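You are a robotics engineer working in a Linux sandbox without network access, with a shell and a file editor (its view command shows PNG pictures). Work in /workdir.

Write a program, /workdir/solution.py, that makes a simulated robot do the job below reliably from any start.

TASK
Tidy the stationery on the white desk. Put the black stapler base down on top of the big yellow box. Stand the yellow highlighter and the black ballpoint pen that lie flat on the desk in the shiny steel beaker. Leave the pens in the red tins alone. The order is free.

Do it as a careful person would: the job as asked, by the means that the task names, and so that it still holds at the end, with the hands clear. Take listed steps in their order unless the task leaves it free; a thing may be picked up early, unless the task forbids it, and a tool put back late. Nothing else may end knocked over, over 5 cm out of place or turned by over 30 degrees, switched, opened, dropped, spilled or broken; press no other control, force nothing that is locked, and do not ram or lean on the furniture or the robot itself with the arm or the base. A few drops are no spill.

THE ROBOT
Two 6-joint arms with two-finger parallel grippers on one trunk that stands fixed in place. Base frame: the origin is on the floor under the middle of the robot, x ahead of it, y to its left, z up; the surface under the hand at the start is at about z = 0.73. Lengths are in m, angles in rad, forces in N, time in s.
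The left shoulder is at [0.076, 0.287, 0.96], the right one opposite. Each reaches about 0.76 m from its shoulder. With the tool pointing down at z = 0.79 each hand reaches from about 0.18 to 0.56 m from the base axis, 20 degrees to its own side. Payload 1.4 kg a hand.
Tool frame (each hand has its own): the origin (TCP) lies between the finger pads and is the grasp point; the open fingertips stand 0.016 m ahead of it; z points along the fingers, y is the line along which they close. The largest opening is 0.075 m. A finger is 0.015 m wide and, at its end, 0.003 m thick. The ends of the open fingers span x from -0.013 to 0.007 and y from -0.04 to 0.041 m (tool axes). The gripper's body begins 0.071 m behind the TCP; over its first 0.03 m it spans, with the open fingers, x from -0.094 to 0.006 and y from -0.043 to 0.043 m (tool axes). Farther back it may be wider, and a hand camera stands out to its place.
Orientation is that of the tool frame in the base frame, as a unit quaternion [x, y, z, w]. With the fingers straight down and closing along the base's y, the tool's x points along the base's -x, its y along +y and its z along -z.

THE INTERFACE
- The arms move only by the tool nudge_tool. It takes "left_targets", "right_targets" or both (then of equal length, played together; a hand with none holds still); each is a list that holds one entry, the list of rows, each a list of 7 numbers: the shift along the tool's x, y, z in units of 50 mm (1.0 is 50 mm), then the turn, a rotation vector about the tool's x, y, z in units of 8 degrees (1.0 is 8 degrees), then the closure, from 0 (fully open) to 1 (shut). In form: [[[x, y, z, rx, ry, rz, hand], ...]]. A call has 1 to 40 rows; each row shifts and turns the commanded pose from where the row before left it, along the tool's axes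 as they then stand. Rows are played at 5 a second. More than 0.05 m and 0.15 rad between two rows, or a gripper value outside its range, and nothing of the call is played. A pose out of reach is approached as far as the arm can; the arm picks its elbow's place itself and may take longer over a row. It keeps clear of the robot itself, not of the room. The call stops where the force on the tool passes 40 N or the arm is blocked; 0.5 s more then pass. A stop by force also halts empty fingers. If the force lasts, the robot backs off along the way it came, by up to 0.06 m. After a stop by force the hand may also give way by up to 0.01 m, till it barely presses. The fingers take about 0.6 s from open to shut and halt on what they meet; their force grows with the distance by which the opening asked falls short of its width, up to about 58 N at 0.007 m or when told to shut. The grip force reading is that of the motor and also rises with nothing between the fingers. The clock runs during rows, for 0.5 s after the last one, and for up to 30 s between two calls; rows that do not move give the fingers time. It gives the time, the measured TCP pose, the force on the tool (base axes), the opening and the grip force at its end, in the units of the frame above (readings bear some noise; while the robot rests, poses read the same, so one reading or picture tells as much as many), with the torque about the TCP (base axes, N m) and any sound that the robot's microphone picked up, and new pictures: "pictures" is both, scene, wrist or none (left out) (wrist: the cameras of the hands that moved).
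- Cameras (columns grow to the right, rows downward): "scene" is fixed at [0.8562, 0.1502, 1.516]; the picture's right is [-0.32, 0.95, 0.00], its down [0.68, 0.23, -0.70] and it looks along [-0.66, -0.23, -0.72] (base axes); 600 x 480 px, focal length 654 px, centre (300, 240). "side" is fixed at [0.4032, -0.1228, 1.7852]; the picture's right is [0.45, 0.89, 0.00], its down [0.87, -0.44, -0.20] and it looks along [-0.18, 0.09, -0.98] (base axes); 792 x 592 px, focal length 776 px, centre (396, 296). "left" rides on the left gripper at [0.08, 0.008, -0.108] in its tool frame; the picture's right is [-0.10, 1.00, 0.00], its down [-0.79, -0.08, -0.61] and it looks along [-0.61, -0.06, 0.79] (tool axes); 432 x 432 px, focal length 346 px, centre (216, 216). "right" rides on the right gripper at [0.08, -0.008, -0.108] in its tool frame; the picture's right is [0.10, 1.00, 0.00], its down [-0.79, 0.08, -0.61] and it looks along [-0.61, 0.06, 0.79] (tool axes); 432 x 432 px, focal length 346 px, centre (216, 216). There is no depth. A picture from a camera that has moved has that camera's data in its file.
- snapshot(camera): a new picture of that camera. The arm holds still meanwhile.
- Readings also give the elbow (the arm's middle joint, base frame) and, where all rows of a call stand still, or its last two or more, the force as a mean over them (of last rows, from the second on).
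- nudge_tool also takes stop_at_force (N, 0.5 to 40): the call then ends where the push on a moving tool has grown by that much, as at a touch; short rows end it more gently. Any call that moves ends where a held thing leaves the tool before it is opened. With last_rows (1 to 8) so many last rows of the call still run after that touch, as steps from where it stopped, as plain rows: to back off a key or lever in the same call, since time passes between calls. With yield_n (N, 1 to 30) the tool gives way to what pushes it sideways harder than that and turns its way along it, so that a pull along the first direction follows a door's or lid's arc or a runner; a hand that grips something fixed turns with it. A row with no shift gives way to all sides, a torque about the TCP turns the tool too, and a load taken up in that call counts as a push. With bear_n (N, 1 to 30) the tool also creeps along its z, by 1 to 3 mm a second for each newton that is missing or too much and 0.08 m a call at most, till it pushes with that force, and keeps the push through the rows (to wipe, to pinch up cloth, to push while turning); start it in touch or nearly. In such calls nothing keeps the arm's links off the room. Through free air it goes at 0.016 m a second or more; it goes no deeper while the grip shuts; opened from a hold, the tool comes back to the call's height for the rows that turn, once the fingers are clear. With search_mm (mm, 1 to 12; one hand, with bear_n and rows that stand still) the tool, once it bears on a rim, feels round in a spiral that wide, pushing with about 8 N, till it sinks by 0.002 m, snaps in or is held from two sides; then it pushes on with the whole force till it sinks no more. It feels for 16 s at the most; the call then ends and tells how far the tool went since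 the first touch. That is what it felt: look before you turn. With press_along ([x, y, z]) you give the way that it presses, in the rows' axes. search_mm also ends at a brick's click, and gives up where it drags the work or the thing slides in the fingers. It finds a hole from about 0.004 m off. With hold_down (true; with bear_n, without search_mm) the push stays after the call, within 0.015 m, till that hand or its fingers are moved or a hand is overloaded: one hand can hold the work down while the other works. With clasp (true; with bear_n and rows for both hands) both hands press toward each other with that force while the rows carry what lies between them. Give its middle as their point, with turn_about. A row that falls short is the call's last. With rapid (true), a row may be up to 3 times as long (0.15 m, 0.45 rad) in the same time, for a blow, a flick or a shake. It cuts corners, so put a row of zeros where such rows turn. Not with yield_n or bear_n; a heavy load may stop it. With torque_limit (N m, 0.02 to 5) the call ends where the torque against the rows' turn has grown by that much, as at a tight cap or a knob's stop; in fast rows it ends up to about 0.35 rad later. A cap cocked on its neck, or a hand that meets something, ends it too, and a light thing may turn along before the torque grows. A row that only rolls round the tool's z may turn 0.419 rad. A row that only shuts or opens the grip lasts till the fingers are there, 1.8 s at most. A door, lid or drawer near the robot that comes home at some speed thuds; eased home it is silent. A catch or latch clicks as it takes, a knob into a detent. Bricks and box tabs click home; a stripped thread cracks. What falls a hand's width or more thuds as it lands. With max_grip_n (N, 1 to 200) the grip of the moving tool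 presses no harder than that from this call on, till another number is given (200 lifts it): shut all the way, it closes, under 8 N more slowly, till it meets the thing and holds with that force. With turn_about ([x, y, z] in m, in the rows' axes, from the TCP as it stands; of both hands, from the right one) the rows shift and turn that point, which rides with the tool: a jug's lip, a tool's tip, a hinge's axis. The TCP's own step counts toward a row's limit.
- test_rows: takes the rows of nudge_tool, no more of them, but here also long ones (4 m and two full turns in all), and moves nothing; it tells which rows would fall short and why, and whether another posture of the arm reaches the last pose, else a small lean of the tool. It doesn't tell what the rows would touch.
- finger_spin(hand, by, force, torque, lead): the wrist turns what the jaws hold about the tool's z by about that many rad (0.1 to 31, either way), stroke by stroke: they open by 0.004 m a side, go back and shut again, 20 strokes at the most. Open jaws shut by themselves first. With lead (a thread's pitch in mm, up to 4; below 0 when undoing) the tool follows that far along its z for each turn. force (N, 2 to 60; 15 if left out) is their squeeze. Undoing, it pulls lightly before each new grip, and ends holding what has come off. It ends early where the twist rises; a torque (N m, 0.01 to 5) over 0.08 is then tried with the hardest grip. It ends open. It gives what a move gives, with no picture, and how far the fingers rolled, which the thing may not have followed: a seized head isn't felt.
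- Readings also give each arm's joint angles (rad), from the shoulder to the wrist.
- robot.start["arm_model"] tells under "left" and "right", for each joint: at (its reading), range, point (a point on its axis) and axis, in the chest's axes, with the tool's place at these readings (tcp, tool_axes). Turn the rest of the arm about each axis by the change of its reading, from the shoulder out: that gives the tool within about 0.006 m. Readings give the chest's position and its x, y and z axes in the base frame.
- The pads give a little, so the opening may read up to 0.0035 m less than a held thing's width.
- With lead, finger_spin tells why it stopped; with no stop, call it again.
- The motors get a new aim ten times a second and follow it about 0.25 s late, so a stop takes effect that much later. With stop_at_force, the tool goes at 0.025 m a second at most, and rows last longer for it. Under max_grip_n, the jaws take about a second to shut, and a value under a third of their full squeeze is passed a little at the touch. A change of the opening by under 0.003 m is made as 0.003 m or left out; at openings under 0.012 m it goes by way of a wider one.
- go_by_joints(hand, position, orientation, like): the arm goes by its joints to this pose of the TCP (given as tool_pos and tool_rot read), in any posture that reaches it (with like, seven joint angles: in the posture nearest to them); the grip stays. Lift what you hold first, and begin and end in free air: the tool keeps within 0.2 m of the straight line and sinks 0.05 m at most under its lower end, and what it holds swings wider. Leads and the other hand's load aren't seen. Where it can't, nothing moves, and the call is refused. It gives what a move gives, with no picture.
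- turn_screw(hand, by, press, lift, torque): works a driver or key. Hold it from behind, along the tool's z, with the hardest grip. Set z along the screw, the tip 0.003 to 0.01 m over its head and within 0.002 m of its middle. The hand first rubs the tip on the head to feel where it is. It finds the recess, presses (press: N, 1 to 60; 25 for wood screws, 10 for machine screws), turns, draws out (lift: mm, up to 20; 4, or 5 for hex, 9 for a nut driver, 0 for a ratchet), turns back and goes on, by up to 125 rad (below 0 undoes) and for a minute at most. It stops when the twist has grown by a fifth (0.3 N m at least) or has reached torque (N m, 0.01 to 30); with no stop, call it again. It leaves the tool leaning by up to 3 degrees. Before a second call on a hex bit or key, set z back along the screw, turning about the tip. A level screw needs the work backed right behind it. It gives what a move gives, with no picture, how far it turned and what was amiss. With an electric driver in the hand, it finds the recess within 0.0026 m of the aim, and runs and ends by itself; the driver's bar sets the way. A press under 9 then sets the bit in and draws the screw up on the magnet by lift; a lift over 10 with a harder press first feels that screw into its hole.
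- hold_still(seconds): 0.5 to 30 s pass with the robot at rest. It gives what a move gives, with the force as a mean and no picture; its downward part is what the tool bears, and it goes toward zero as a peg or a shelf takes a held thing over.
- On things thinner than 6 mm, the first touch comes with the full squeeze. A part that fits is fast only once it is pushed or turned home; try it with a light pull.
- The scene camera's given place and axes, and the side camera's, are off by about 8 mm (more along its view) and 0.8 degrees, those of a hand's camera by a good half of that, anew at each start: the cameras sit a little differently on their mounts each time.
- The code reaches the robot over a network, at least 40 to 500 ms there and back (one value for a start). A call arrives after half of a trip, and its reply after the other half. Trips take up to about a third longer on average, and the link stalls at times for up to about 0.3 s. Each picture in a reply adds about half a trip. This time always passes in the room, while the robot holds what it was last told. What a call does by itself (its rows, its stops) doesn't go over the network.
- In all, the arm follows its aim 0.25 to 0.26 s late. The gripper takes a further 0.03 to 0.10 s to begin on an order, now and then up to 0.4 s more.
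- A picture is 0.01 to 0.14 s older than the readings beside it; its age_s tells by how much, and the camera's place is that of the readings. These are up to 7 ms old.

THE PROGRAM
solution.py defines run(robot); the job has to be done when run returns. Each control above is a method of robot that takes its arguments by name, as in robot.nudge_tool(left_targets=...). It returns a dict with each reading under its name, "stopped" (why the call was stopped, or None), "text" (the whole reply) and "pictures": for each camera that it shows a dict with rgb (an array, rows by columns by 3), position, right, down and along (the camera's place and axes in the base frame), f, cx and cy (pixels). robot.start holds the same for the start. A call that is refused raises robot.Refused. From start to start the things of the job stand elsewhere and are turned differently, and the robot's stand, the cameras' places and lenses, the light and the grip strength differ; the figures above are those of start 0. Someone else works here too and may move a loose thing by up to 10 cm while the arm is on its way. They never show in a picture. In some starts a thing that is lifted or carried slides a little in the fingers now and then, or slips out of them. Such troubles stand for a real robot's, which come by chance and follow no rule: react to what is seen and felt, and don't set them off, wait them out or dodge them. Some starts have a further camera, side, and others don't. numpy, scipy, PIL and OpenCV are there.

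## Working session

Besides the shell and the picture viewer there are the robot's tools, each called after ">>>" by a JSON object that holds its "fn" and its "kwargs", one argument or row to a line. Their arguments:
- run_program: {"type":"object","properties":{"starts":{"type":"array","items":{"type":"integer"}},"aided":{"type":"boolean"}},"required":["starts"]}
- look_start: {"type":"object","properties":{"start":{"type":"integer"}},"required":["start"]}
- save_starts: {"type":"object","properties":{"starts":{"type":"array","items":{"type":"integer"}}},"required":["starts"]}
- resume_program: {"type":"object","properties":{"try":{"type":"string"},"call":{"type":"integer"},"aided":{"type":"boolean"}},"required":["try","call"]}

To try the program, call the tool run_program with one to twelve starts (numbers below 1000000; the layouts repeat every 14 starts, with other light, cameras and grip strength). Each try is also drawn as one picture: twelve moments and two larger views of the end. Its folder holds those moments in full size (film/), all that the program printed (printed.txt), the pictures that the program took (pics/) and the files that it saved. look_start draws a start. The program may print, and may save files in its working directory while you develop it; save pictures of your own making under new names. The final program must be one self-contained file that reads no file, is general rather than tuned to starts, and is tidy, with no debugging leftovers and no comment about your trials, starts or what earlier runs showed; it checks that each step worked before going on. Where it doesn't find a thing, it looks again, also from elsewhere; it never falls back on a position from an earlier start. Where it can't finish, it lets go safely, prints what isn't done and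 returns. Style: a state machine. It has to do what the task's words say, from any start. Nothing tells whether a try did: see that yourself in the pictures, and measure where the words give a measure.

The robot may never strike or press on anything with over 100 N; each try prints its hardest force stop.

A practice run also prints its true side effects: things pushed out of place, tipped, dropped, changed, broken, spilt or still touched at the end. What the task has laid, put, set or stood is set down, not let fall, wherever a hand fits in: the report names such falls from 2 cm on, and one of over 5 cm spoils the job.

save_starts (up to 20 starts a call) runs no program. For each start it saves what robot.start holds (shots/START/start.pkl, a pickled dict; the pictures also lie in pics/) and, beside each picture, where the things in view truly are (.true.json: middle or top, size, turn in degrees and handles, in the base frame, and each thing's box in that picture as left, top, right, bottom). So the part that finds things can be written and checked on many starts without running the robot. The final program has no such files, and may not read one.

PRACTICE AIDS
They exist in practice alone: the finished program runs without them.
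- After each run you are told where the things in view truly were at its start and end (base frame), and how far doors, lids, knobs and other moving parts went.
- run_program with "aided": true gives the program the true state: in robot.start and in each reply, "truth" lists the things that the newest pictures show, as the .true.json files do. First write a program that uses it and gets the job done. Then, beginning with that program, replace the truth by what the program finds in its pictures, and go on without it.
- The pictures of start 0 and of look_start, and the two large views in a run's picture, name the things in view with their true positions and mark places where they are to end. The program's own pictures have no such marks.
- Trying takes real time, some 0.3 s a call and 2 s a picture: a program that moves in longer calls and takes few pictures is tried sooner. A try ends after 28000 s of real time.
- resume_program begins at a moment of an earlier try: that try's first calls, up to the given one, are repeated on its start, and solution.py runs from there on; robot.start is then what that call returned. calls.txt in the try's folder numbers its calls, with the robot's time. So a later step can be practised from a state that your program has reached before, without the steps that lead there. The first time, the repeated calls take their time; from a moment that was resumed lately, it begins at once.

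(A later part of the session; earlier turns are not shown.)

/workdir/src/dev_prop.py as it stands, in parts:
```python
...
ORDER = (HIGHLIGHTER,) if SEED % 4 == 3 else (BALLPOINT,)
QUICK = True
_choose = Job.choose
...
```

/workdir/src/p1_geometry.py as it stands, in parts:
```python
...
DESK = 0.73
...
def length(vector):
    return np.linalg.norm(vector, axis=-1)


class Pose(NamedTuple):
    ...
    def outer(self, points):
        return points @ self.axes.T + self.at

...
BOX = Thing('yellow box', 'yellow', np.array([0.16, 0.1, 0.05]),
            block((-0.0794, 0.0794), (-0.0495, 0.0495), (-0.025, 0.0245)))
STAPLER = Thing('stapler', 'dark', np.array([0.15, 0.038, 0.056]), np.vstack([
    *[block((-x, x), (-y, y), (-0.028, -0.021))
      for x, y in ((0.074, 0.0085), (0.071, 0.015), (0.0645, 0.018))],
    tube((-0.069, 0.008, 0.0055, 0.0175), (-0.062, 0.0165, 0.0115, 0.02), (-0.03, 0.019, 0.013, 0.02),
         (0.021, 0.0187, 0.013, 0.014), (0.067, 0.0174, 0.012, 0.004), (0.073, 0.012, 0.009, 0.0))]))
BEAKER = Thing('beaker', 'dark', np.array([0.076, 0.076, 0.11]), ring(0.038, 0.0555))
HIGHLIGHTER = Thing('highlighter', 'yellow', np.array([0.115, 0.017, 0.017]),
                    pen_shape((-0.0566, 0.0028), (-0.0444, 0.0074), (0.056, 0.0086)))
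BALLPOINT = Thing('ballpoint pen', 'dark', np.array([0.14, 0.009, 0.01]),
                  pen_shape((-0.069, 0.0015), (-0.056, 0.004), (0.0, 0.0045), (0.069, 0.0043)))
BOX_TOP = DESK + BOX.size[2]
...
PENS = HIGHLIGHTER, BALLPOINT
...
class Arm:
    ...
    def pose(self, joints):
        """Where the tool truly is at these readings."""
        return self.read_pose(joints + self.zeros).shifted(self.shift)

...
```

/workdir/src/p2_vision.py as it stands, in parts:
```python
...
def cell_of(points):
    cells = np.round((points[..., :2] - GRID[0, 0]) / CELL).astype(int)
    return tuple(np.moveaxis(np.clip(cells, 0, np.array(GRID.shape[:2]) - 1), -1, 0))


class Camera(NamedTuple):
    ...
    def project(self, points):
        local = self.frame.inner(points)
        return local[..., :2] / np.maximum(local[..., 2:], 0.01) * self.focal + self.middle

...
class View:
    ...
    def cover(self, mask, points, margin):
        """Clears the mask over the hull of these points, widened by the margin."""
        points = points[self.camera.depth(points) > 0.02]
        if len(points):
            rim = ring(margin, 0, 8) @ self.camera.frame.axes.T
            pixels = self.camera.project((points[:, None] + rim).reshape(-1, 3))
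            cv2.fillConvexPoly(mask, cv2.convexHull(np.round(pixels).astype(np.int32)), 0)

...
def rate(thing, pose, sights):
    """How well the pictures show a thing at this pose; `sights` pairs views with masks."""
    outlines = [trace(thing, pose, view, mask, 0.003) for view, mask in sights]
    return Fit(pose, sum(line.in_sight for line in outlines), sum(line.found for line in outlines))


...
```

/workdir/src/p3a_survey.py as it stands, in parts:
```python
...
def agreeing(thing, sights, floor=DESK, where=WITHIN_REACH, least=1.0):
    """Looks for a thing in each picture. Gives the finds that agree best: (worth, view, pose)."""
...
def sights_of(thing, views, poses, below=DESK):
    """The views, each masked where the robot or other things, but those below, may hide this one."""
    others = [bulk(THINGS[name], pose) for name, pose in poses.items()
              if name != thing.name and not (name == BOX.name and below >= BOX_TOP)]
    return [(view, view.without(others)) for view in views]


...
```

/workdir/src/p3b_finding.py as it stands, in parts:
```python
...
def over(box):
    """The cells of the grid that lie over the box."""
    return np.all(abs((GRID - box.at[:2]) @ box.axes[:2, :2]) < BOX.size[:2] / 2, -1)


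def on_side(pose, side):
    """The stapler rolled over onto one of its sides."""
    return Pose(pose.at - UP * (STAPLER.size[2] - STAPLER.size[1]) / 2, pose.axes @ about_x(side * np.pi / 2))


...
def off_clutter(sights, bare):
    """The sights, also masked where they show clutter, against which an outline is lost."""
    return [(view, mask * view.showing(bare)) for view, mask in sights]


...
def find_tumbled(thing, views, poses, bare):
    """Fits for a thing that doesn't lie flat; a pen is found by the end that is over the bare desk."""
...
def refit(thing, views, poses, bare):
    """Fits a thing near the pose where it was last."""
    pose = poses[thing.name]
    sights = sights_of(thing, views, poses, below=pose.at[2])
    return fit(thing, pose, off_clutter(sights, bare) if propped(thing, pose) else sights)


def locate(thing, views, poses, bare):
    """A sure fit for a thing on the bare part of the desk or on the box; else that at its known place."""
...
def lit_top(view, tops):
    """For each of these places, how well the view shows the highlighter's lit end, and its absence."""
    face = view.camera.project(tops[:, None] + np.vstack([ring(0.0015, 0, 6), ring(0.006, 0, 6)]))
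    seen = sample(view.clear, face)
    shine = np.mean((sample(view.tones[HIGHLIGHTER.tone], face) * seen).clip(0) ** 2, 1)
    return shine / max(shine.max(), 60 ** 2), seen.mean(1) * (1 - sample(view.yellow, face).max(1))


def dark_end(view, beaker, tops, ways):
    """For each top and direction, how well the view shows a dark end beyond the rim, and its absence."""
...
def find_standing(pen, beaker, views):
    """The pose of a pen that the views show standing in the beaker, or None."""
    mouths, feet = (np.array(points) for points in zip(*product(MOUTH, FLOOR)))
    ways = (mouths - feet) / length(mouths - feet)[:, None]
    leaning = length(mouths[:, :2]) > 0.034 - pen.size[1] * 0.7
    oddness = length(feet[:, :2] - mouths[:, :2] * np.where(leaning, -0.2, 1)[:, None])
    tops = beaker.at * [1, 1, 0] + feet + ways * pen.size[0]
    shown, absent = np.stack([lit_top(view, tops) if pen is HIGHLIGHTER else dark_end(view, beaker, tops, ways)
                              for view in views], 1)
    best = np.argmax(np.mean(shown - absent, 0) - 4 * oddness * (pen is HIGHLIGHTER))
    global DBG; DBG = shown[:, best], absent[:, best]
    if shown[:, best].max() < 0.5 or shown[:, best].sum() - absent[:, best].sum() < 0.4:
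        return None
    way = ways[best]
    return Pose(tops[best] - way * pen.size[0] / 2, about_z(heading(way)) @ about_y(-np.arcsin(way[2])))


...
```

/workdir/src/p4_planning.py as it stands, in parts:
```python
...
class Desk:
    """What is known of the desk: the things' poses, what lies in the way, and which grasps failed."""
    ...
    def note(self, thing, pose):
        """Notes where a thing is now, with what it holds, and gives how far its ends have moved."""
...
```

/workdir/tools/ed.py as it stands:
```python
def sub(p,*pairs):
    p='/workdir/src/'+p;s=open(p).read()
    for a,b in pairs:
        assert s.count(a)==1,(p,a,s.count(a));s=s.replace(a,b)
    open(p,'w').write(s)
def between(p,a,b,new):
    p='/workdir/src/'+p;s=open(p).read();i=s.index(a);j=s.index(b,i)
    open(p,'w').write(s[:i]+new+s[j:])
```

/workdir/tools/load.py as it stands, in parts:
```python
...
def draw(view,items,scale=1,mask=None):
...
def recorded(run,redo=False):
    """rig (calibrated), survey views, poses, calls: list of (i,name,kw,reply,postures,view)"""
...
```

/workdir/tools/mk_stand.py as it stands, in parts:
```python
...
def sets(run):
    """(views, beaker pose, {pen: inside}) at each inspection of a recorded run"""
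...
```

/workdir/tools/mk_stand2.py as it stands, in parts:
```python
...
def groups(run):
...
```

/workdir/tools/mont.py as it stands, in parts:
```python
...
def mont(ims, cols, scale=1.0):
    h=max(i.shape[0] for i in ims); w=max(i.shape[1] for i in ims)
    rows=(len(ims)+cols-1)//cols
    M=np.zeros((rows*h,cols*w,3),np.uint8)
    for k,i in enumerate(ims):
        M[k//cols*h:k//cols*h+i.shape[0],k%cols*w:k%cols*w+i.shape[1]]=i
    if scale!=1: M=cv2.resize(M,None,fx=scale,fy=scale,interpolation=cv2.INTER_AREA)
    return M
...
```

View /workdir/view/a.png

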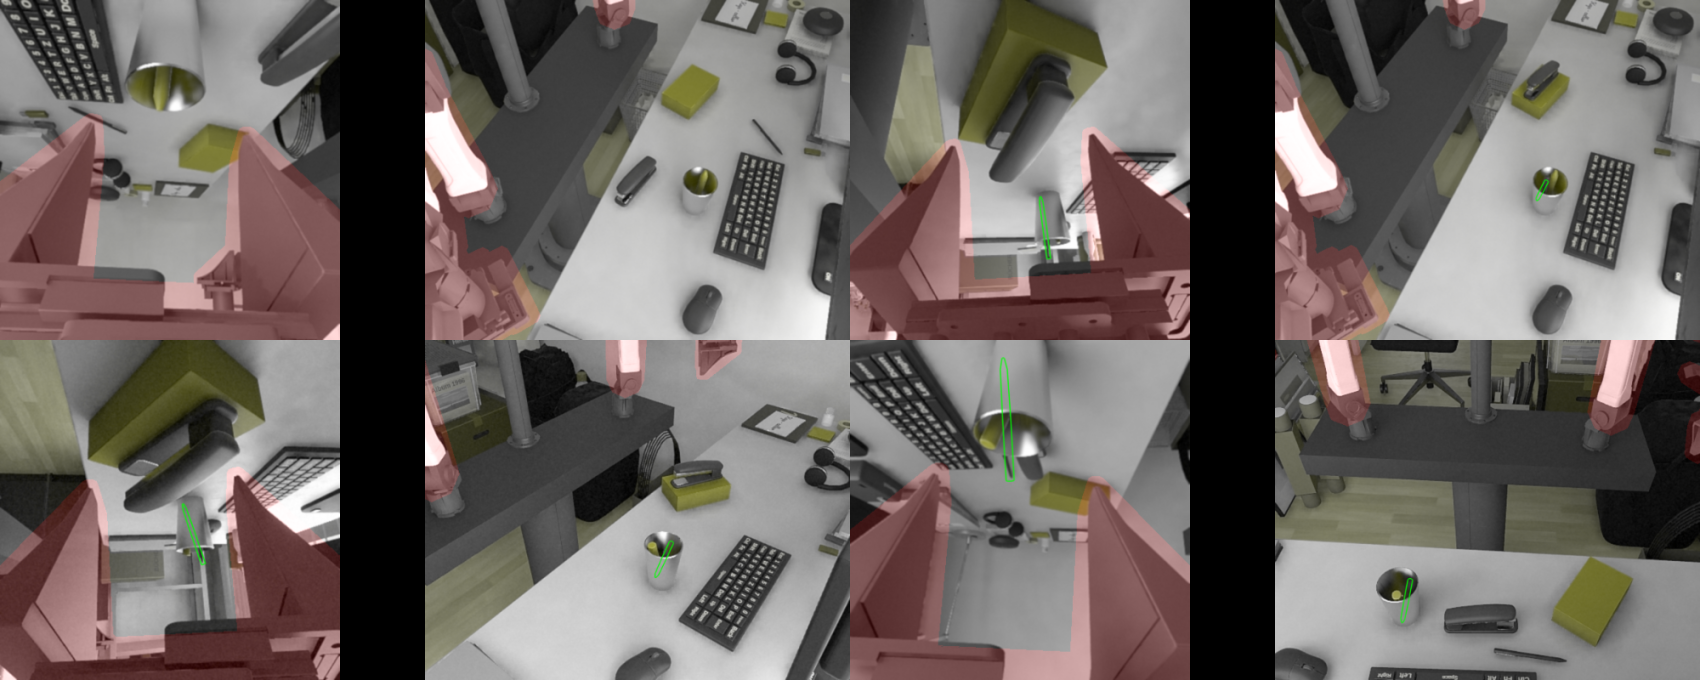

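```bash
cd /workdir && cat > tools/t_stand6.py <<'EOF'
exec(open('tools/mk_stand2.py').read().split("def one")[0])
for run in ('016_start34','023_start1'):
    rig,P,C,view,k,G=groups(run)
    desk=Desk(P,[view(c) for c in C[:k+1] if c.cam])
    print(run,{n[:4]:p.at.round(3) for n,p in P.items()})
    for g in G:
        V=[view(c) for c in g]
        for th in (BOX,STAPLER,BEAKER,*PENS):
            r=locate(th,V,desk.poses,desk.bare)
            if r.sure: desk.note(th,r.pose)
            if th in (STAPLER,BALLPOINT): print('  ',g[0].i,th.name[:5],r.pose.at,round(r.in_sight,2),round(r.quality,2),r.sure)
EOF
python tools/t_stand6.py; grep -n "ballpoint" runs/016_start34/dev.txt | head
```

```text
016_start34 {'yell': array([0.319, 0.301, 0.755]), 'stap': array([ 0.29 , -0.054,  0.758]), 'beak': array([ 0.447, -0.054,  0.785]), 'high': array([ 0.318, -0.309,  0.738]), 'ball': array([0.57 , 0.235, 0.735])}
   62 stapl [ 0.291 -0.054  0.758] 1.51 0.84 True
   62 ballp [0.571 0.234 0.735] 1.78 0.58 False
   94 stapl [ 0.291 -0.055  0.758] 1.67 0.91 True
   94 ballp [0.57  0.235 0.735] 1.0 0.0 False
   121 stapl [0.316 0.3   0.808] 2.0 0.87 True
   121 ballp [ 0.39  -0.457  0.735] 1.0 0.78 True
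023_start1 {'yell': array([0.375, 0.228, 0.755]), 'stap': array([0.325, 0.047, 0.758]), 'beak': array([ 0.485, -0.092,  0.785]), 'high': array([ 0.393, -0.266,  0.738]), 'ball': array([0.572, 0.306, 0.735])}
   69 stapl [0.326 0.047 0.758] 2.88 0.81 True
   69 ballp [0.572 0.306 0.735] 2.76 0.97 True
   106 stapl [0.326 0.047 0.758] 1.93 0.81 True
   106 ballp [0.572 0.306 0.735] 2.0 0.0 False
   139 stapl [0.375 0.229 0.808] 2.99 0.79 True
   139 ballp [ 0.651 -0.427  0.735] 0.54 0.8 True
7:  locate ballpoint pen [0.57  0.234 0.735] up 1.00 1.00 0.95
37:  locate ballpoint pen [0.571 0.234 0.735] up 1.00 1.78 0.59
39:  plan_grasp ballpoint pen left 2.5 open 0.034 None
42:  locate ballpoint pen [0.569 0.234 0.735] up 1.00 1.93 0.83
44:  locate ballpoint pen [0.567 0.235 0.735] up 1.00 2.00 0.77
47:  locate ballpoint pen [0.564 0.238 0.735] up 1.00 1.65 0.68
66:  locate ballpoint pen [ 0.417 -0.332  0.735] up 1.00 1.53 0.28
67:  find_standing ballpoint pen [ 0.446 -0.07   0.801]
92:  find_standing ballpoint pen [ 0.451 -0.065  0.798]
```

```bash
cd /workdir && python - <<'EOF'
exec(open('tools/ed.py').read())
between('p3b_finding.py','def locate(','def lit_top(','''def locate(thing, views, poses, bare):
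    """A sure fit for a thing wherever it has got to; else the fit at its last place, if it has one."""
    known = refit(thing, views, poses, bare) if thing.name in poses else None
    results = [known] if known else []
    least = 1.2 if thing in PENS and not known else 0        # one picture alone may show a lookalike
    floors = [(DESK, bare)]
    if thing in (STAPLER, BALLPOINT) and BOX.name in poses:
        floors.append((BOX_TOP, over(poses[BOX.name])))
    for floor, where in floors:
        sights = sights_of(thing, views, poses, below=floor)
        for _, _, pose in agreeing(thing, sights, floor, where)[:2]:
            guesses = [pose, on_side(pose, 1), on_side(pose, -1)] if thing is STAPLER else [pose]
            for result in (fit_either_way(thing, guess, sights) for guess in guesses):
                within = where[cell_of(result.pose.outer(np.linspace(*thing.ends)))].mean()
                if within > 0.6 and result.in_sight > least:
                    results.append(result)
    if thing in (STAPLER, *PENS) and len(views) > 5 and not any(result.sure for result in results):
        results += [result for result in find_tumbled(thing, views, poses, bare) if result.in_sight > least]
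    best = max(results, key=lambda result: result.evidence, default=None)
    return best if best and best.sure else known


''')
EOF
cat > tools/t_prop4.py <<'EOF'
exec(open('tools/mk_stand2.py').read().split("def one")[0])
def one(run):
    try: rig,P,C,view,k,G=groups(run)
    except Exception as e: return ''
    views=[view(c) for c in C[:k+1] if c.cam]
    if len(P)<5: return ''
    desk=Desk(P,views);out=''
    for pen in PENS:
        poses=dict(P);pose=poses.pop(pen.name)
        keep=[v.clear.copy() for v in views]
        r=locate(pen,views,poses,desk.bare)
        if not r or length(r.pose.at-pose.at)>0.005: out+=f' | {pen.name[:4]} MISSED'
        for v in views: v.cover(v.clear,pose.outer(pen.points),0.008)
        r=locate(pen,views,poses,desk.bare)
        if r: out+=f' | {pen.name[:4]} FALSE {r.pose.at.round(2)} {r.in_sight:.2f} {r.quality:.2f}'
        for v,c in zip(views,keep): v.clear=c
    for g in G[1:]:
        V=[view(c) for c in g];poses=dict(P);del poses[BALLPOINT.name],poses[HIGHLIGHTER.name]
        for th in (BOX,STAPLER,BEAKER):
            r=locate(th,V,poses,desk.bare)
            if r.sure: poses[th.name]=r.pose
        r=locate(BALLPOINT,V,poses,desk.bare)
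        if r and length(r.pose.at-P[BALLPOINT.name].at)>0.01: out+=f' | later {g[0].i} {r.pose.at.round(2)} {r.in_sight:.2f} {r.quality:.2f}'
    return run+out
runs=sorted(os.path.basename(os.path.dirname(f)) for f in glob.glob('runs/0[123]*/rec.pkl'))
runs=[r for r in runs if r[:3] in('010','016','023','030')]
with Pool(2) as p:
    for o in p.imap(one,runs): print(o,end='; ',flush=True)
EOF
OMP_NUM_THREADS=1 OPENBLAS_NUM_THREADS=1 timeout 575 python tools/t_prop4.py
```

```text
010_start14; 010_start16; 010_start17; 010_start18; 010_start19; 010_start20; 010_start21; 010_start22; 010_start23; 010_start25; 010_start26; 010_start27; 016_start28; 016_start29; 016_start30; 016_start31; 016_start32; 016_start33; 016_start34; 023_start1; 023_start100; 023_start14; 023_start27; 030_start100; 030_start115; 030_start17; 030_start3; 030_start31; 
```

```bash
cd /workdir && cat > tools/t_stand7.py <<'EOF'
exec(open('tools/mk_stand.py').read())
for run in '016_start31 017_start9 032_start1 032_start4 032_start5 032_start7 032_start12 018_start0 018_start6 018_start12 012_start4 011_start1 011_start3'.split():
    try: SS=sets(run)
    except Exception as e: print(run,'skip');continue
    for _,c,V,bk,ins in SS:
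        if len(V)<6: continue
        o=f'{run} {len(V)}'
        for pen in PENS:
            p=find_standing(pen,bk,V);o+=f' | {pen.name[:4]} {bool(p)} max {DBG[0].max():.1f} for {DBG[0].sum():.1f} against {DBG[1].sum():.1f}'
        print(o)
EOF
timeout 570 python tools/t_stand7.py
```

```text
016_start31 17 | high True max 0.9 for 4.5 against 0.1 | ball True max 0.8 for 1.9 against 0.0
017_start9 18 | high False max 0.0 for 0.0 against 6.2 | ball False max 0.1 for 0.1 against 0.1
032_start1 18 | high False max 0.0 for 0.0 against 6.1 | ball False max 0.4 for 0.7 against 0.3
032_start4 18 | high False max 0.2 for 0.2 against 5.3 | ball False max 0.5 for 0.5 against 1.2
032_start5 18 | high False max 0.1 for 0.1 against 4.1 | ball False max 0.3 for 0.5 against 0.2
032_start7 18 | high False max 0.0 for 0.0 against 6.0 | ball False max 0.1 for 0.1 against 0.2
032_start12 18 | high False max 0.0 for 0.0 against 5.0 | ball False max 0.0 for 0.0 against 0.7
018_start0 18 | high False max 0.0 for 0.0 against 4.0 | ball True max 0.9 for 0.9 against 0.3
018_start6 18 | high False max 0.0 for 0.0 against 4.0 | ball False max 0.3 for 0.3 against 0.7
018_start12 18 | high False max 0.0 for 0.0 against 4.0 | ball False max 0.2 for 0.2 against 0.2
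012_start4 18 | high False max 0.2 for 0.2 against 4.2 | ball False max 0.0 for 0.0 against 0.1
011_start1 18 | high False max 0.0 for 0.0 against 5.1 | ball True max 0.5 for 0.9 against 0.0
011_start3 18 | high False max 0.1 for 0.1 against 4.5 | ball False max 0.0 for 0.0 against 0.0
```

```bash
cd /workdir && python - <<'EOF'
exec(open('tools/ed.py').read())
sub('p3b_finding.py',("""    shown, absent = np.stack([lit_top(view, tops) if pen is HIGHLIGHTER else dark_end(view, beaker, tops, ways)
                              for view in views], 1)
    best = np.argmax(np.mean(shown - absent, 0) - 4 * oddness * (pen is HIGHLIGHTER))
    global DBG; DBG = shown[:, best], absent[:, best]
    if shown[:, best].max() < 0.5 or shown[:, best].sum() - absent[:, best].sum() < 0.4:
        return None
""","""    shown, absent = np.stack([dark_end(view, beaker, tops, ways) if pen is BALLPOINT else lit_top(view, tops)
                              for view in views], 1)
    balance = np.mean(shown - absent, 0)
    best = np.argmax(balance - 4 * oddness * (pen is HIGHLIGHTER))
    if shown[:, best].max() < 0.5 or balance[best] < 0.05 + 0.3 / len(views):
        return None
"""))
sub('dev_prop.py',("QUICK = True","QUICK = False"))
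EOF
./build.sh && python tools/lint.py; awk 'length>110' solution.py; ./build.sh dev prop
```

```text
1709 solution.py
once: run
1817 solution.py
```

>>> {"fn": "run_program", "kwargs": {
  "starts": [1,5,7,12,4,16]
}}

```text
start 1: the program ran to its end; ended at 211 s after 139 calls; force stops 0; side effects: none; picture: runs/033_start1/film.png
truly, at the start (base frame, m): stapler middle [0.329, 0.046, 0.746], turned -53.0 degrees; photo paper box middle [0.378, 0.226, 0.755], turned -121.0 degrees; highlighter middle [0.396, -0.266, 0.739], turned -36.0 degrees; steel beaker middle [0.488, -0.092, 0.785], turned -35.0 degrees; ballpoint pen middle [0.575, 0.305, 0.735], turned 3.0 degrees; stapler arm middle [0.33, 0.045, 0.771], turned to -0.0 degrees (shut 0.0, open 9.0); keyboard ctrl key middle [0.583, 0.128, 0.743], slid to -0.0 (shut 0.0, open 0.003); keyboard fn key middle [0.584, 0.099, 0.743], slid to -0.0 (shut 0.0, open 0.003); keyboard alt key middle [0.586, 0.07, 0.743], slid to -0.0 (shut 0.0, open 0.003); keyboard shift key middle [0.605, 0.119, 0.743], slid to -0.0 (shut 0.0, open 0.003); keyboard y key middle [0.606, 0.086, 0.743], slid to -0.0 (shut 0.0, open 0.003); keyboard x key middle [0.607, 0.066, 0.743], slid to -0.0 (shut 0.0, open 0.003); keyboard c key middle [0.607, 0.047, 0.743], slid to -0.0 (shut 0.0, open 0.003); keyboard space key middle [0.588, -0.006, 0.743], slid to -0.0 (shut 0.0, open 0.003); keyboard caps key middle [0.626, 0.125, 0.743], slid to -0.0 (shut 0.0, open 0.003); keyboard v key middle [0.608, 0.028, 0.743], slid to -0.0 (shut 0.0, open 0.003)
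truly, at the end (base frame, m): stapler middle [0.329, 0.046, 0.746], turned -53.0 degrees; photo paper box middle [0.378, 0.226, 0.755], turned -121.0 degrees; highlighter middle [0.396, -0.266, 0.739], turned -36.0 degrees; steel beaker middle [0.488, -0.092, 0.785], turned -35.0 degrees; ballpoint pen middle [0.49, -0.077, 0.801], turned -91.0 degrees; document folder middle [0.45, -0.548, 0.747], turned -88.0 degrees; document folder middle [0.45, -0.548, 0.74], turned -89.0 degrees; document folder middle [0.45, -0.548, 0.733], turned -91.0 degrees; thick envelope middle [0.4, 0.765, 0.744], turned -93.0 degrees; sticky note pad middle [0.55, -0.55, 0.755], turned -65.0 degrees; notebook middle [0.39, 0.788, 0.736], turned -90.0 degrees
truly, parts that move: stapler arm turns from 0 (shut) to 9 (open) degrees: -0 at the start, -0 to -0 on the way, -0 at the end; keyboard ctrl key slides from 0 (shut) to 3 (open) mm: -0 at the start, -0 to -0 on the way, -0 at the end; keyboard fn key slides from 0 (shut) to 3 (open) mm: -0 at the start, -0 to -0 on the way, -0 at the end; keyboard alt key slides from 0 (shut) to 3 (open) mm: -0 at the start, -0 to -0 on the way, -0 at the end; keyboard shift key slides from 0 (shut) to 3 (open) mm: -0 at the start, -0 to -0 on the way, -0 at the end; keyboard y key slides from 0 (shut) to 3 (open) mm: -0 at the start, -0 to -0 on the way, -0 at the end; keyboard x key slides from 0 (shut) to 3 (open) mm: -0 at the start, -0 to -0 on the way, -0 at the end; keyboard c key slides from 0 (shut) to 3 (open) mm: -0 at the start, -0 to -0 on the way, -0 at the end

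start 5: the program ran to its end; ended at 225 s after 139 calls; force stops 0; side effects: none; picture: runs/033_start5/film.png
truly, at the start (base frame, m): stapler middle [0.313, 0.046, 0.746], turned 34.0 degrees; photo paper box middle [0.311, 0.275, 0.755], turned 173.0 degrees; highlighter middle [0.408, -0.151, 0.739], turned 60.0 degrees; steel beaker middle [0.452, -0.035, 0.785], turned 108.0 degrees; ballpoint pen middle [0.475, 0.228, 0.735], turned -107.0 degrees; computer mouse middle [0.54, -0.24, 0.749], turned -10.0 degrees; document folder middle [0.4, -0.498, 0.747], turned -88.0 degrees; document folder middle [0.4, -0.498, 0.74], turned -89.0 degrees; document folder middle [0.4, -0.498, 0.733], turned -91.0 degrees; sticky note pad middle [0.5, -0.5, 0.755], turned -65.0 degrees; lid middle [0.68, -0.335, 0.833], turned -90.0 degrees; stapler arm middle [0.314, 0.047, 0.771], turned to -0.0 degrees (shut 0.0, open 9.0); keyboard right key middle [0.542, -0.076, 0.743], slid to -0.0 (shut 0.0, open 0.003); glue bottle middle [0.68, -0.335, 0.784], turned -90.0 degrees; keyboard down key middle [0.563, -0.075, 0.743], slid to -0.0 (shut 0.0, open 0.003); pencil middle [0.699, -0.378, 0.819], turned 94.0 degrees
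truly, at the end (base frame, m): stapler middle [0.313, 0.046, 0.746], turned 34.0 degrees; photo paper box middle [0.311, 0.275, 0.755], turned 173.0 degrees; highlighter middle [0.408, -0.151, 0.739], turned 60.0 degrees; steel beaker middle [0.452, -0.035, 0.785], turned 108.0 degrees; ballpoint pen middle [0.443, -0.024, 0.802], turned -66.0 degrees; document folder middle [0.4, -0.498, 0.747], turned -88.0 degrees; document folder middle [0.4, -0.498, 0.74], turned -89.0 degrees; document folder middle [0.4, -0.498, 0.733], turned -91.0 degrees; sticky note pad middle [0.5, -0.5, 0.755], turned -65.0 degrees; thick envelope middle [0.35, 0.815, 0.744], turned -93.0 degrees
truly, parts that move: stapler arm turns from 0 (shut) to 9 (open) degrees: -0 at the start, -0 to -0 on the way, -0 at the end; keyboard right key slides from 0 (shut) to 3 (open) mm: -0 at the start, -0 to -0 on the way, -0 at the end; keyboard down key slides from 0 (shut) to 3 (open) mm: -0 at the start, -0 to -0 on the way, -0 at the end; keyboard left key slides from 0 (shut) to 3 (open) mm: -0 at the start, -0 to -0 on the way, -0 at the end; keyboard ctrl key slides from 0 (shut) to 3 (open) mm: -0 at the start, -0 to -0 on the way, -0 at the end; keyboard shift key slides from 0 (shut) to 3 (open) mm: -0 at the start, -0 to -0 on the way, -0 at the end; keyboard fn key slides from 0 (shut) to 3 (open) mm: -0 at the start, -0 to -0 on the way, -0 at the end; keyboard caps key slides from 0 (shut) to 3 (open) mm: -0 at the start, -0 to -0 on the way, -0 at the end

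start 7: the program ran to its end; ended at 386 s after 254 calls; force stops 0; side effects: none; picture: runs/033_start7/film.png
truly, at the start (base frame, m): stapler middle [0.308, -0.041, 0.746], turned -180.0 degrees; photo paper box middle [0.309, 0.314, 0.755], turned 12.0 degrees; highlighter middle [0.42, -0.24, 0.739], turned -150.0 degrees; steel beaker middle [0.444, -0.04, 0.785], turned -11.0 degrees; ballpoint pen middle [0.457, 0.241, 0.735], turned -75.0 degrees; computer mouse middle [0.54, -0.24, 0.749], turned -10.0 degrees; document folder middle [0.4, -0.498, 0.747], turned -88.0 degrees; document folder middle [0.4, -0.498, 0.74], turned -89.0 degrees; document folder middle [0.4, -0.498, 0.733], turned -91.0 degrees; sticky note pad middle [0.5, -0.5, 0.755], turned -65.0 degrees; lid middle [0.68, -0.335, 0.833], turned -90.0 degrees; stapler arm middle [0.307, -0.041, 0.771], turned to -0.0 degrees (shut 0.0, open 9.0); keyboard right key middle [0.542, -0.076, 0.743], slid to -0.0 (shut 0.0, open 0.003); glue bottle middle [0.68, -0.335, 0.784], turned -90.0 degrees; keyboard down key middle [0.563, -0.075, 0.743], slid to -0.0 (shut 0.0, open 0.003); pencil middle [0.699, -0.378, 0.819], turned 94.0 degrees
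truly, at the end (base frame, m): stapler middle [0.308, -0.041, 0.746], turned -180.0 degrees; photo paper box middle [0.309, 0.314, 0.755], turned 12.0 degrees; highlighter middle [0.492, 0.075, 0.748], turned 175.0 degrees; steel beaker middle [0.444, -0.04, 0.785], turned -11.0 degrees; ballpoint pen middle [0.457, 0.241, 0.735], turned -75.0 degrees; document folder middle [0.4, -0.498, 0.747], turned -88.0 degrees; document folder middle [0.4, -0.498, 0.74], turned -89.0 degrees; document folder middle [0.4, -0.498, 0.733], turned -91.0 degrees; sticky note pad middle [0.5, -0.5, 0.755], turned -65.0 degrees; thick envelope middle [0.35, 0.815, 0.744], turned -93.0 degrees; notebook middle [0.34, 0.838, 0.736], turned -90.0 degrees
truly, parts that move: stapler arm turns from 0 (shut) to 9 (open) degrees: -0 at the start, -0 to -0 on the way, -0 at the end; keyboard right key slides from 0 (shut) to 3 (open) mm: -0 at the start, -0 to -0 on the way, -0 at the end; keyboard down key slides from 0 (shut) to 3 (open) mm: -0 at the start, -0 to -0 on the way, -0 at the end; keyboard ctrl key slides from 0 (shut) to 3 (open) mm: -0 at the start, -0 to -0 on the way, -0 at the end; keyboard shift key slides from 0 (shut) to 3 (open) mm: -0 at the start, -0 to -0 on the way, -0 at the end; keyboard fn key slides from 0 (shut) to 3 (open) mm: -0 at the start, -0 to -0 on the way, -0 at the end; keyboard caps key slides from 0 (shut) to 3 (open) mm: -0 at the start, -0 to -0 on the way, -0 at the end; keyboard y key slides from 0 (shut) to 3 (open) mm: -0 at the start, -0 to -0 on the way, -0 at the end

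start 12: the program ran to its end; ended at 211 s after 139 calls; force stops 0; side effects: none; picture: runs/033_start12/film.png
truly, at the start (base frame, m): stapler middle [0.305, -0.008, 0.746], turned -2.0 degrees; photo paper box middle [0.351, 0.248, 0.755], turned 31.0 degrees; highlighter middle [0.422, -0.176, 0.739], turned -2.0 degrees; steel beaker middle [0.453, -0.032, 0.785], turned 178.0 degrees; ballpoint pen middle [0.523, 0.243, 0.735], turned -94.0 degrees; computer mouse middle [0.54, -0.29, 0.749], turned -10.0 degrees; keyboard right key middle [0.542, -0.126, 0.743], slid to -0.0 (shut 0.0, open 0.003); keyboard down key middle [0.563, -0.125, 0.743], slid to -0.0 (shut 0.0, open 0.003); document folder middle [0.4, -0.548, 0.747], turned -88.0 degrees; document folder middle [0.4, -0.548, 0.74], turned -89.0 degrees; document folder middle [0.4, -0.548, 0.733], turned -91.0 degrees; keyboard left key middle [0.541, -0.088, 0.743], slid to -0.0 (shut 0.0, open 0.003); enter key middle [0.595, -0.124, 0.743], slid to -0.0 (shut 0.0, open 0.003); keyboard up key middle [0.562, -0.087, 0.743], slid to -0.0 (shut 0.0, open 0.003); keyboard del key middle [0.583, -0.086, 0.743], slid to -0.0 (shut 0.0, open 0.003); glue bottle middle [0.68, -0.385, 0.784], turned -90.0 degrees
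truly, at the end (base frame, m): stapler middle [0.305, -0.008, 0.746], turned -2.0 degrees; photo paper box middle [0.351, 0.248, 0.755], turned 31.0 degrees; highlighter middle [0.422, -0.176, 0.739], turned -2.0 degrees; steel beaker middle [0.453, -0.032, 0.785], turned 178.0 degrees; ballpoint pen middle [0.447, -0.017, 0.802], turned 105.0 degrees; document folder middle [0.4, -0.548, 0.747], turned -88.0 degrees; document folder middle [0.4, -0.548, 0.74], turned -89.0 degrees; document folder middle [0.4, -0.548, 0.733], turned -91.0 degrees; sticky note pad middle [0.5, -0.55, 0.755], turned -65.0 degrees; headset middle [0.599, 0.548, 0.759], turned -82.0 degrees
truly, parts that move: keyboard right key slides from 0 (shut) to 3 (open) mm: -0 at the start, -0 to -0 on the way, -0 at the end; keyboard down key slides from 0 (shut) to 3 (open) mm: -0 at the start, -0 to -0 on the way, -0 at the end; keyboard left key slides from 0 (shut) to 3 (open) mm: -0 at the start, -0 to -0 on the way, -0 at the end; enter key slides from 0 (shut) to 3 (open) mm: -0 at the start, -0 to -0 on the way, -0 at the end; keyboard up key slides from 0 (shut) to 3 (open) mm: -0 at the start, -0 to -0 on the way, -0 at the end; keyboard del key slides from 0 (shut) to 3 (open) mm: -0 at the start, -0 to -0 on the way, -0 at the end; keyboard ctrl key slides from 0 (shut) to 3 (open) mm: -0 at the start, -0 to -0 on the way, -0 at the end; keyboard shift key slides from 0 (shut) to 3 (open) mm: -0 at the start, -0 to -0 on the way, -0 at the end

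start 4: the program ran to its end; ended at 194 s after 113 calls; force stops 0; side effects: none; picture: runs/033_start4/film.png
truly, at the start (base frame, m): stapler middle [0.321, 0.123, 0.746], turned 141.0 degrees; photo paper box middle [0.303, 0.31, 0.755], turned 107.0 degrees; highlighter middle [0.298, -0.256, 0.739], turned 166.0 degrees; steel beaker middle [0.414, -0.131, 0.785], turned -177.0 degrees; ballpoint pen middle [0.558, 0.281, 0.735], turned -19.0 degrees; computer mouse middle [0.54, -0.24, 0.749], turned -10.0 degrees; document folder middle [0.4, -0.498, 0.747], turned -88.0 degrees; document folder middle [0.4, -0.498, 0.74], turned -89.0 degrees; document folder middle [0.4, -0.498, 0.733], turned -91.0 degrees; sticky note pad middle [0.5, -0.5, 0.755], turned -65.0 degrees; stapler arm middle [0.32, 0.124, 0.771], turned to -0.0 degrees (shut 0.0, open 9.0); lid middle [0.68, -0.335, 0.833], turned -90.0 degrees; keyboard right key middle [0.542, -0.076, 0.743], slid to -0.0 (shut 0.0, open 0.003); glue bottle middle [0.68, -0.335, 0.784], turned -90.0 degrees; keyboard down key middle [0.563, -0.075, 0.743], slid to -0.0 (shut 0.0, open 0.003); pencil middle [0.699, -0.378, 0.819], turned 94.0 degrees
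truly, at the end (base frame, m): stapler middle [0.321, 0.123, 0.746], turned 141.0 degrees; photo paper box middle [0.303, 0.31, 0.755], turned 107.0 degrees; highlighter middle [0.298, -0.256, 0.739], turned 166.0 degrees; steel beaker middle [0.414, -0.131, 0.785], turned -177.0 degrees; ballpoint pen middle [0.409, -0.145, 0.801], turned -103.0 degrees; document folder middle [0.4, -0.498, 0.747], turned -88.0 degrees; document folder middle [0.4, -0.498, 0.74], turned -89.0 degrees; document folder middle [0.4, -0.498, 0.733], turned -91.0 degrees; sticky note pad middle [0.5, -0.5, 0.755], turned -65.0 degrees; thick envelope middle [0.35, 0.815, 0.744], turned -93.0 degrees; stapler arm middle [0.32, 0.124, 0.771], turned to -0.0 degrees (shut 0.0, open 9.0)
truly, parts that move: stapler arm turns from 0 (shut) to 9 (open) degrees: -0 at the start, -0 to -0 on the way, -0 at the end; keyboard right key slides from 0 (shut) to 3 (open) mm: -0 at the start, -0 to -0 on the way, -0 at the end; keyboard down key slides from 0 (shut) to 3 (open) mm: -0 at the start, -0 to -0 on the way, -0 at the end; keyboard left key slides from 0 (shut) to 3 (open) mm: -0 at the start, -0 to -0 on the way, -0 at the end; keyboard ctrl key slides from 0 (shut) to 3 (open) mm: -0 at the start, -0 to -0 on the way, -0 at the end; keyboard shift key slides from 0 (shut) to 3 (open) mm: -0 at the start, -0 to -0 on the way, -0 at the end; keyboard fn key slides from 0 (shut) to 3 (open) mm: -0 at the start, -0 to -0 on the way, -0 at the end; keyboard caps key slides from 0 (shut) to 3 (open) mm: -0 at the start, -0 to -0 on the way, -0 at the end

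start 16: the program ran to its end; ended at 174 s after 95 calls; force stops 0; side effects: none; picture: runs/033_start16/film.png
truly, at the start (base frame, m): stapler middle [0.522, 0.042, 0.746], turned -86.0 degrees; photo paper box middle [0.46, 0.27, 0.755], turned -32.0 degrees; highlighter middle [0.382, -0.228, 0.739], turned -58.0 degrees; steel beaker middle [0.508, -0.117, 0.785], turned 61.0 degrees; ballpoint pen middle [0.582, 0.141, 0.735], turned -95.0 degrees; stapler arm middle [0.522, 0.041, 0.771], turned to -0.0 degrees (shut 0.0, open 9.0)
truly, at the end (base frame, m): stapler middle [0.522, 0.042, 0.746], turned -86.0 degrees; photo paper box middle [0.522, 0.32, 0.755], turned -36.0 degrees; highlighter middle [0.382, -0.228, 0.739], turned -58.0 degrees; steel beaker middle [0.508, -0.117, 0.785], turned 61.0 degrees; ballpoint pen middle [0.511, -0.131, 0.801], turned 89.0 degrees; stapler arm middle [0.522, 0.041, 0.771], turned to -0.0 degrees (shut 0.0, open 9.0); keyboard left key middle [0.641, -0.088, 0.743], slid to -0.0 (shut 0.0, open 0.003); keyboard right key middle [0.642, -0.126, 0.743], slid to -0.0 (shut 0.0, open 0.003); keyboard down key middle [0.663, -0.125, 0.743], slid to -0.0 (shut 0.0, open 0.003); keyboard space key middle [0.638, -0.006, 0.743], slid to -0.0 (shut 0.0, open 0.003); keyboard n key middle [0.659, -0.01, 0.743], slid to -0.0 (shut 0.0, open 0.003); enter key middle [0.695, -0.124, 0.743], slid to -0.0 (shut 0.0, open 0.003); keyboard b key middle [0.659, 0.009, 0.743], slid to -0.0 (shut 0.0, open 0.003); keyboard j key middle [0.681, -0.019, 0.743], slid to -0.0 (shut 0.0, open 0.003); keyboard end key middle [0.704, -0.09, 0.743], slid to -0.0 (shut 0.0, open 0.003); keyboard v key middle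 [0.658, 0.028, 0.743], slid to -0.0 (shut 0.0, open 0.003)
truly, parts that move: stapler arm turns from 0 (shut) to 9 (open) degrees: -0 at the start, -0 to -0 on the way, -0 at the end; keyboard ctrl key slides from 0 (shut) to 3 (open) mm: -0 at the start, -0 to -0 on the way, -0 at the end; keyboard fn key slides from 0 (shut) to 3 (open) mm: -0 at the start, -0 to -0 on the way, -0 at the end; keyboard shift key slides from 0 (shut) to 3 (open) mm: -0 at the start, -0 to -0 on the way, -0 at the end; keyboard caps key slides from 0 (shut) to 3 (open) mm: -0 at the start, -0 to -0 on the way, -0 at the end; keyboard alt key slides from 0 (shut) to 3 (open) mm: -0 at the start, -0 to -0 on the way, -0 at the end; keyboard y key slides from 0 (shut) to 3 (open) mm: -0 at the start, -0 to -0 on the way, -0 at the end; keyboard tab key slides from 0 (shut) to 3 (open) mm: -0 at the start, -0 to -0 on the way, -0 at the end
```

```bash
cd /workdir && awk '/^lay_down/{f=1} f' runs/033_start7/dev.txt | grep -vE "locate (yellow|beaker|stapler|ballp)" | cut -c1-120 | head -70
```

```text
lay_down 52
  fit_held [-0.039  0.     0.02 ] -> [-0.028  0.     0.045] turn 0.40
  sink [  1.   2. -16.] -16
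  sink [0. 0. 0.] -4
inspect 62
  locate highlighter None
choose 64
  choose highlighter right 12.5 open 0.034 [0.49 0.08 0.76]
search 64
inspect 100
  locate highlighter [0.489 0.077 0.747] up 0.98 3.61 0.93
choose 102
  choose highlighter right 6.3 open 0.034 None
approach 102
descend 103
  locate highlighter [0.49  0.078 0.747] up 0.98 0.97 0.88
  sink [1. 1. 1.] 1
  locate highlighter [0.494 0.077 0.747] up 0.98 1.01 0.77
  sink [-2. -0. -0.] -0
  sink [1. 1. 2.] 2
  locate highlighter [0.497 0.076 0.747] up 0.98 0.81 0.49
Trouble: the highlighter is no longer there.
recover 115
inspect 118
  locate highlighter [0.49  0.076 0.747] up 0.98 1.19 0.96
choose 121
  choose highlighter left 6.3 open 0.034 None
approach 121
descend 122
  locate highlighter [0.49  0.077 0.747] up 0.98 0.96 0.88
  sink [1. 1. 0.] 0
  locate highlighter [0.49  0.076 0.747] up 0.98 1.04 0.80
  sink [-0. -2. -0.] -0
  sink [-1. -1.  0.] 0
  locate highlighter [0.487 0.076 0.747] up 0.98 0.79 0.31
Trouble: the highlighter is no longer there.
recover 134
inspect 137
  locate highlighter [0.49  0.076 0.747] up 0.98 1.19 0.96
choose 140
  choose highlighter right 10.3 open 0.034 None
approach 140
descend 141
  locate highlighter [0.49  0.078 0.747] up 0.98 0.94 0.84
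  sink [1. 0. 1.] 1
  locate highlighter [0.494 0.076 0.747] up 0.98 1.01 0.82
  sink [-4. -2. -5.] -5
  sink [0. 2. 3.] 3
  locate highlighter [0.497 0.076 0.747] up 0.98 0.79 0.41
Trouble: the highlighter is no longer there.
recover 153
inspect 156
  locate highlighter [0.49  0.076 0.747] up 0.98 1.19 0.96
choose 159
  choose highlighter left 10.3 open 0.034 None
approach 159
descend 160
  locate highlighter [0.49  0.077 0.747] up 0.98 0.96 0.91
  sink [-0. -2.  1.] 1
  locate highlighter [0.491 0.077 0.747] up 0.98 1.03 0.81
  sink [ 0. -0.  2.] 2
  sink [ 1.  0. -1.] -1
  locate highlighter [0.492 0.077 0.747] up 0.98 0.76 0.34
Trouble: the highlighter is no longer there.
recover 172
inspect 175
  locate highlighter [0.49  0.076 0.747] up 0.98 1.19 0.96
choose 178
  choose highlighter left 13.9 open 0.034 None
approach 178
```

```bash
cd /workdir && cat > tools/t_prop5.py <<'EOF'
exec(open('tools/load.py').read())
sys.path.insert(0,'tools');from mont import mont
run='033_start7';pen=HIGHLIGHTER
st,rig,P,C,view,k=recorded(run)
desk=Desk(P,[view(c) for c in C[:k+1] if c.cam]);del P[pen.name]
P[pen.name]=locate(pen,[view(c) for c in C[64:102] if c.cam],P,desk.bare).pose
ims=[]
for a in (112,131):
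    V=[view(c) for c in C[a:a+3] if c.cam]
    S=off_clutter(sights_of(pen,V,P),desk.bare)
    r=refit(pen,V,P,desk.bare)
    for v,m in S:
        q=rate(pen,r.pose,[(v,m)]);print(a,v.name,round(q.in_sight,2),round(q.found,2))
        im=draw(v,[(r.pose.outer(pen.points),(0,255,0))],mask=m)
        if v.name in rig.fixed:
            x,y=v.camera.project(r.pose.at).astype(int);im=cv2.resize(im[y-72:y+72,x-72:x+72],(432,432))
        ims.append(im)
cv2.imwrite('view/a.png',mont(ims,3,1))
EOF
python tools/t_prop5.py
```

```text
112 right 0.64 0.21
112 scene 0.17 0.17
112 side 0.0 0.0
131 left 0.6 0.11
131 scene 0.18 0.18
131 side 0.0 0.0
```

View /workdir/view/a.png

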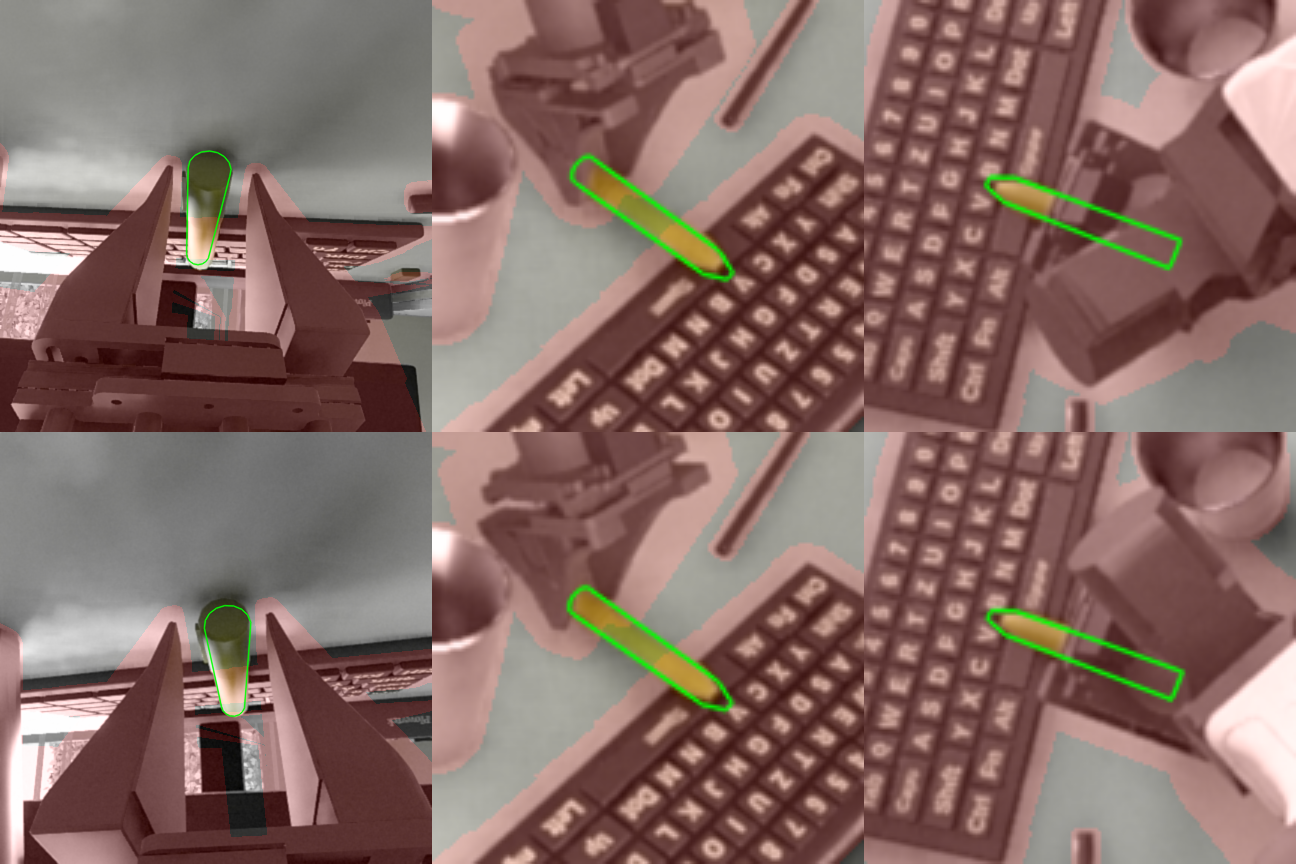

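```bash
cd /workdir && python - <<'EOF'
import glob,re
out={}
for f in sorted(glob.glob('runs/0[123]*/dev.txt')):
    L=open(f).read().split('\n');thing=None
    for i,l in enumerate(L):
        m=re.match(r'  (?:choose|plan_grasp) (\w+)',l)
        if m: thing=m[1]
        if l.startswith('take ') or 'no longer' in l:
            c=[x for x in L[max(0,i-4):i] if thing and x.startswith('  locate '+thing)]
            if c:
                w=c[-1].split();out.setdefault(thing,[]).append((float(w[-1]),float(w[-2]),f.split('/')[1],'T' if 'longer' in l else ''))
for k,v in out.items():
    v=[x for x in sorted(v) if x[2]!='033_start7'];print(k,len(v),v[:7])
EOF
```

```text
stapler 97 [(0.09, 1.72, '018_start0', 'T'), (0.13, 1.39, '011_start0', 'T'), (0.48, 1.0, '017_start9', 'T'), (0.49, 0.76, '011_start2', 'T'), (0.52, 1.38, '017_start9', ''), (0.57, 1.46, '017_start9', ''), (0.6, 0.83, '015_start9', '')]
highlighter 22 [(0.68, 0.88, '032_start11', ''), (0.71, 0.9, '016_start33', ''), (0.73, 0.69, '016_start31', ''), (0.74, 1.06, '030_start115', ''), (0.75, 0.76, '030_start17', ''), (0.76, 0.79, '030_start31', ''), (0.76, 1.25, '016_start28', '')]
ballpoint 36 [(0.0, 1.17, '030_start115', 'T'), (0.67, 0.4, '033_start5', ''), (0.68, 1.65, '016_start34', ''), (0.76, 1.14, '033_start12', ''), (0.77, 1.35, '016_start29', ''), (0.81, 1.0, '016_start28', ''), (0.81, 1.04, '032_start12', '')]
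```

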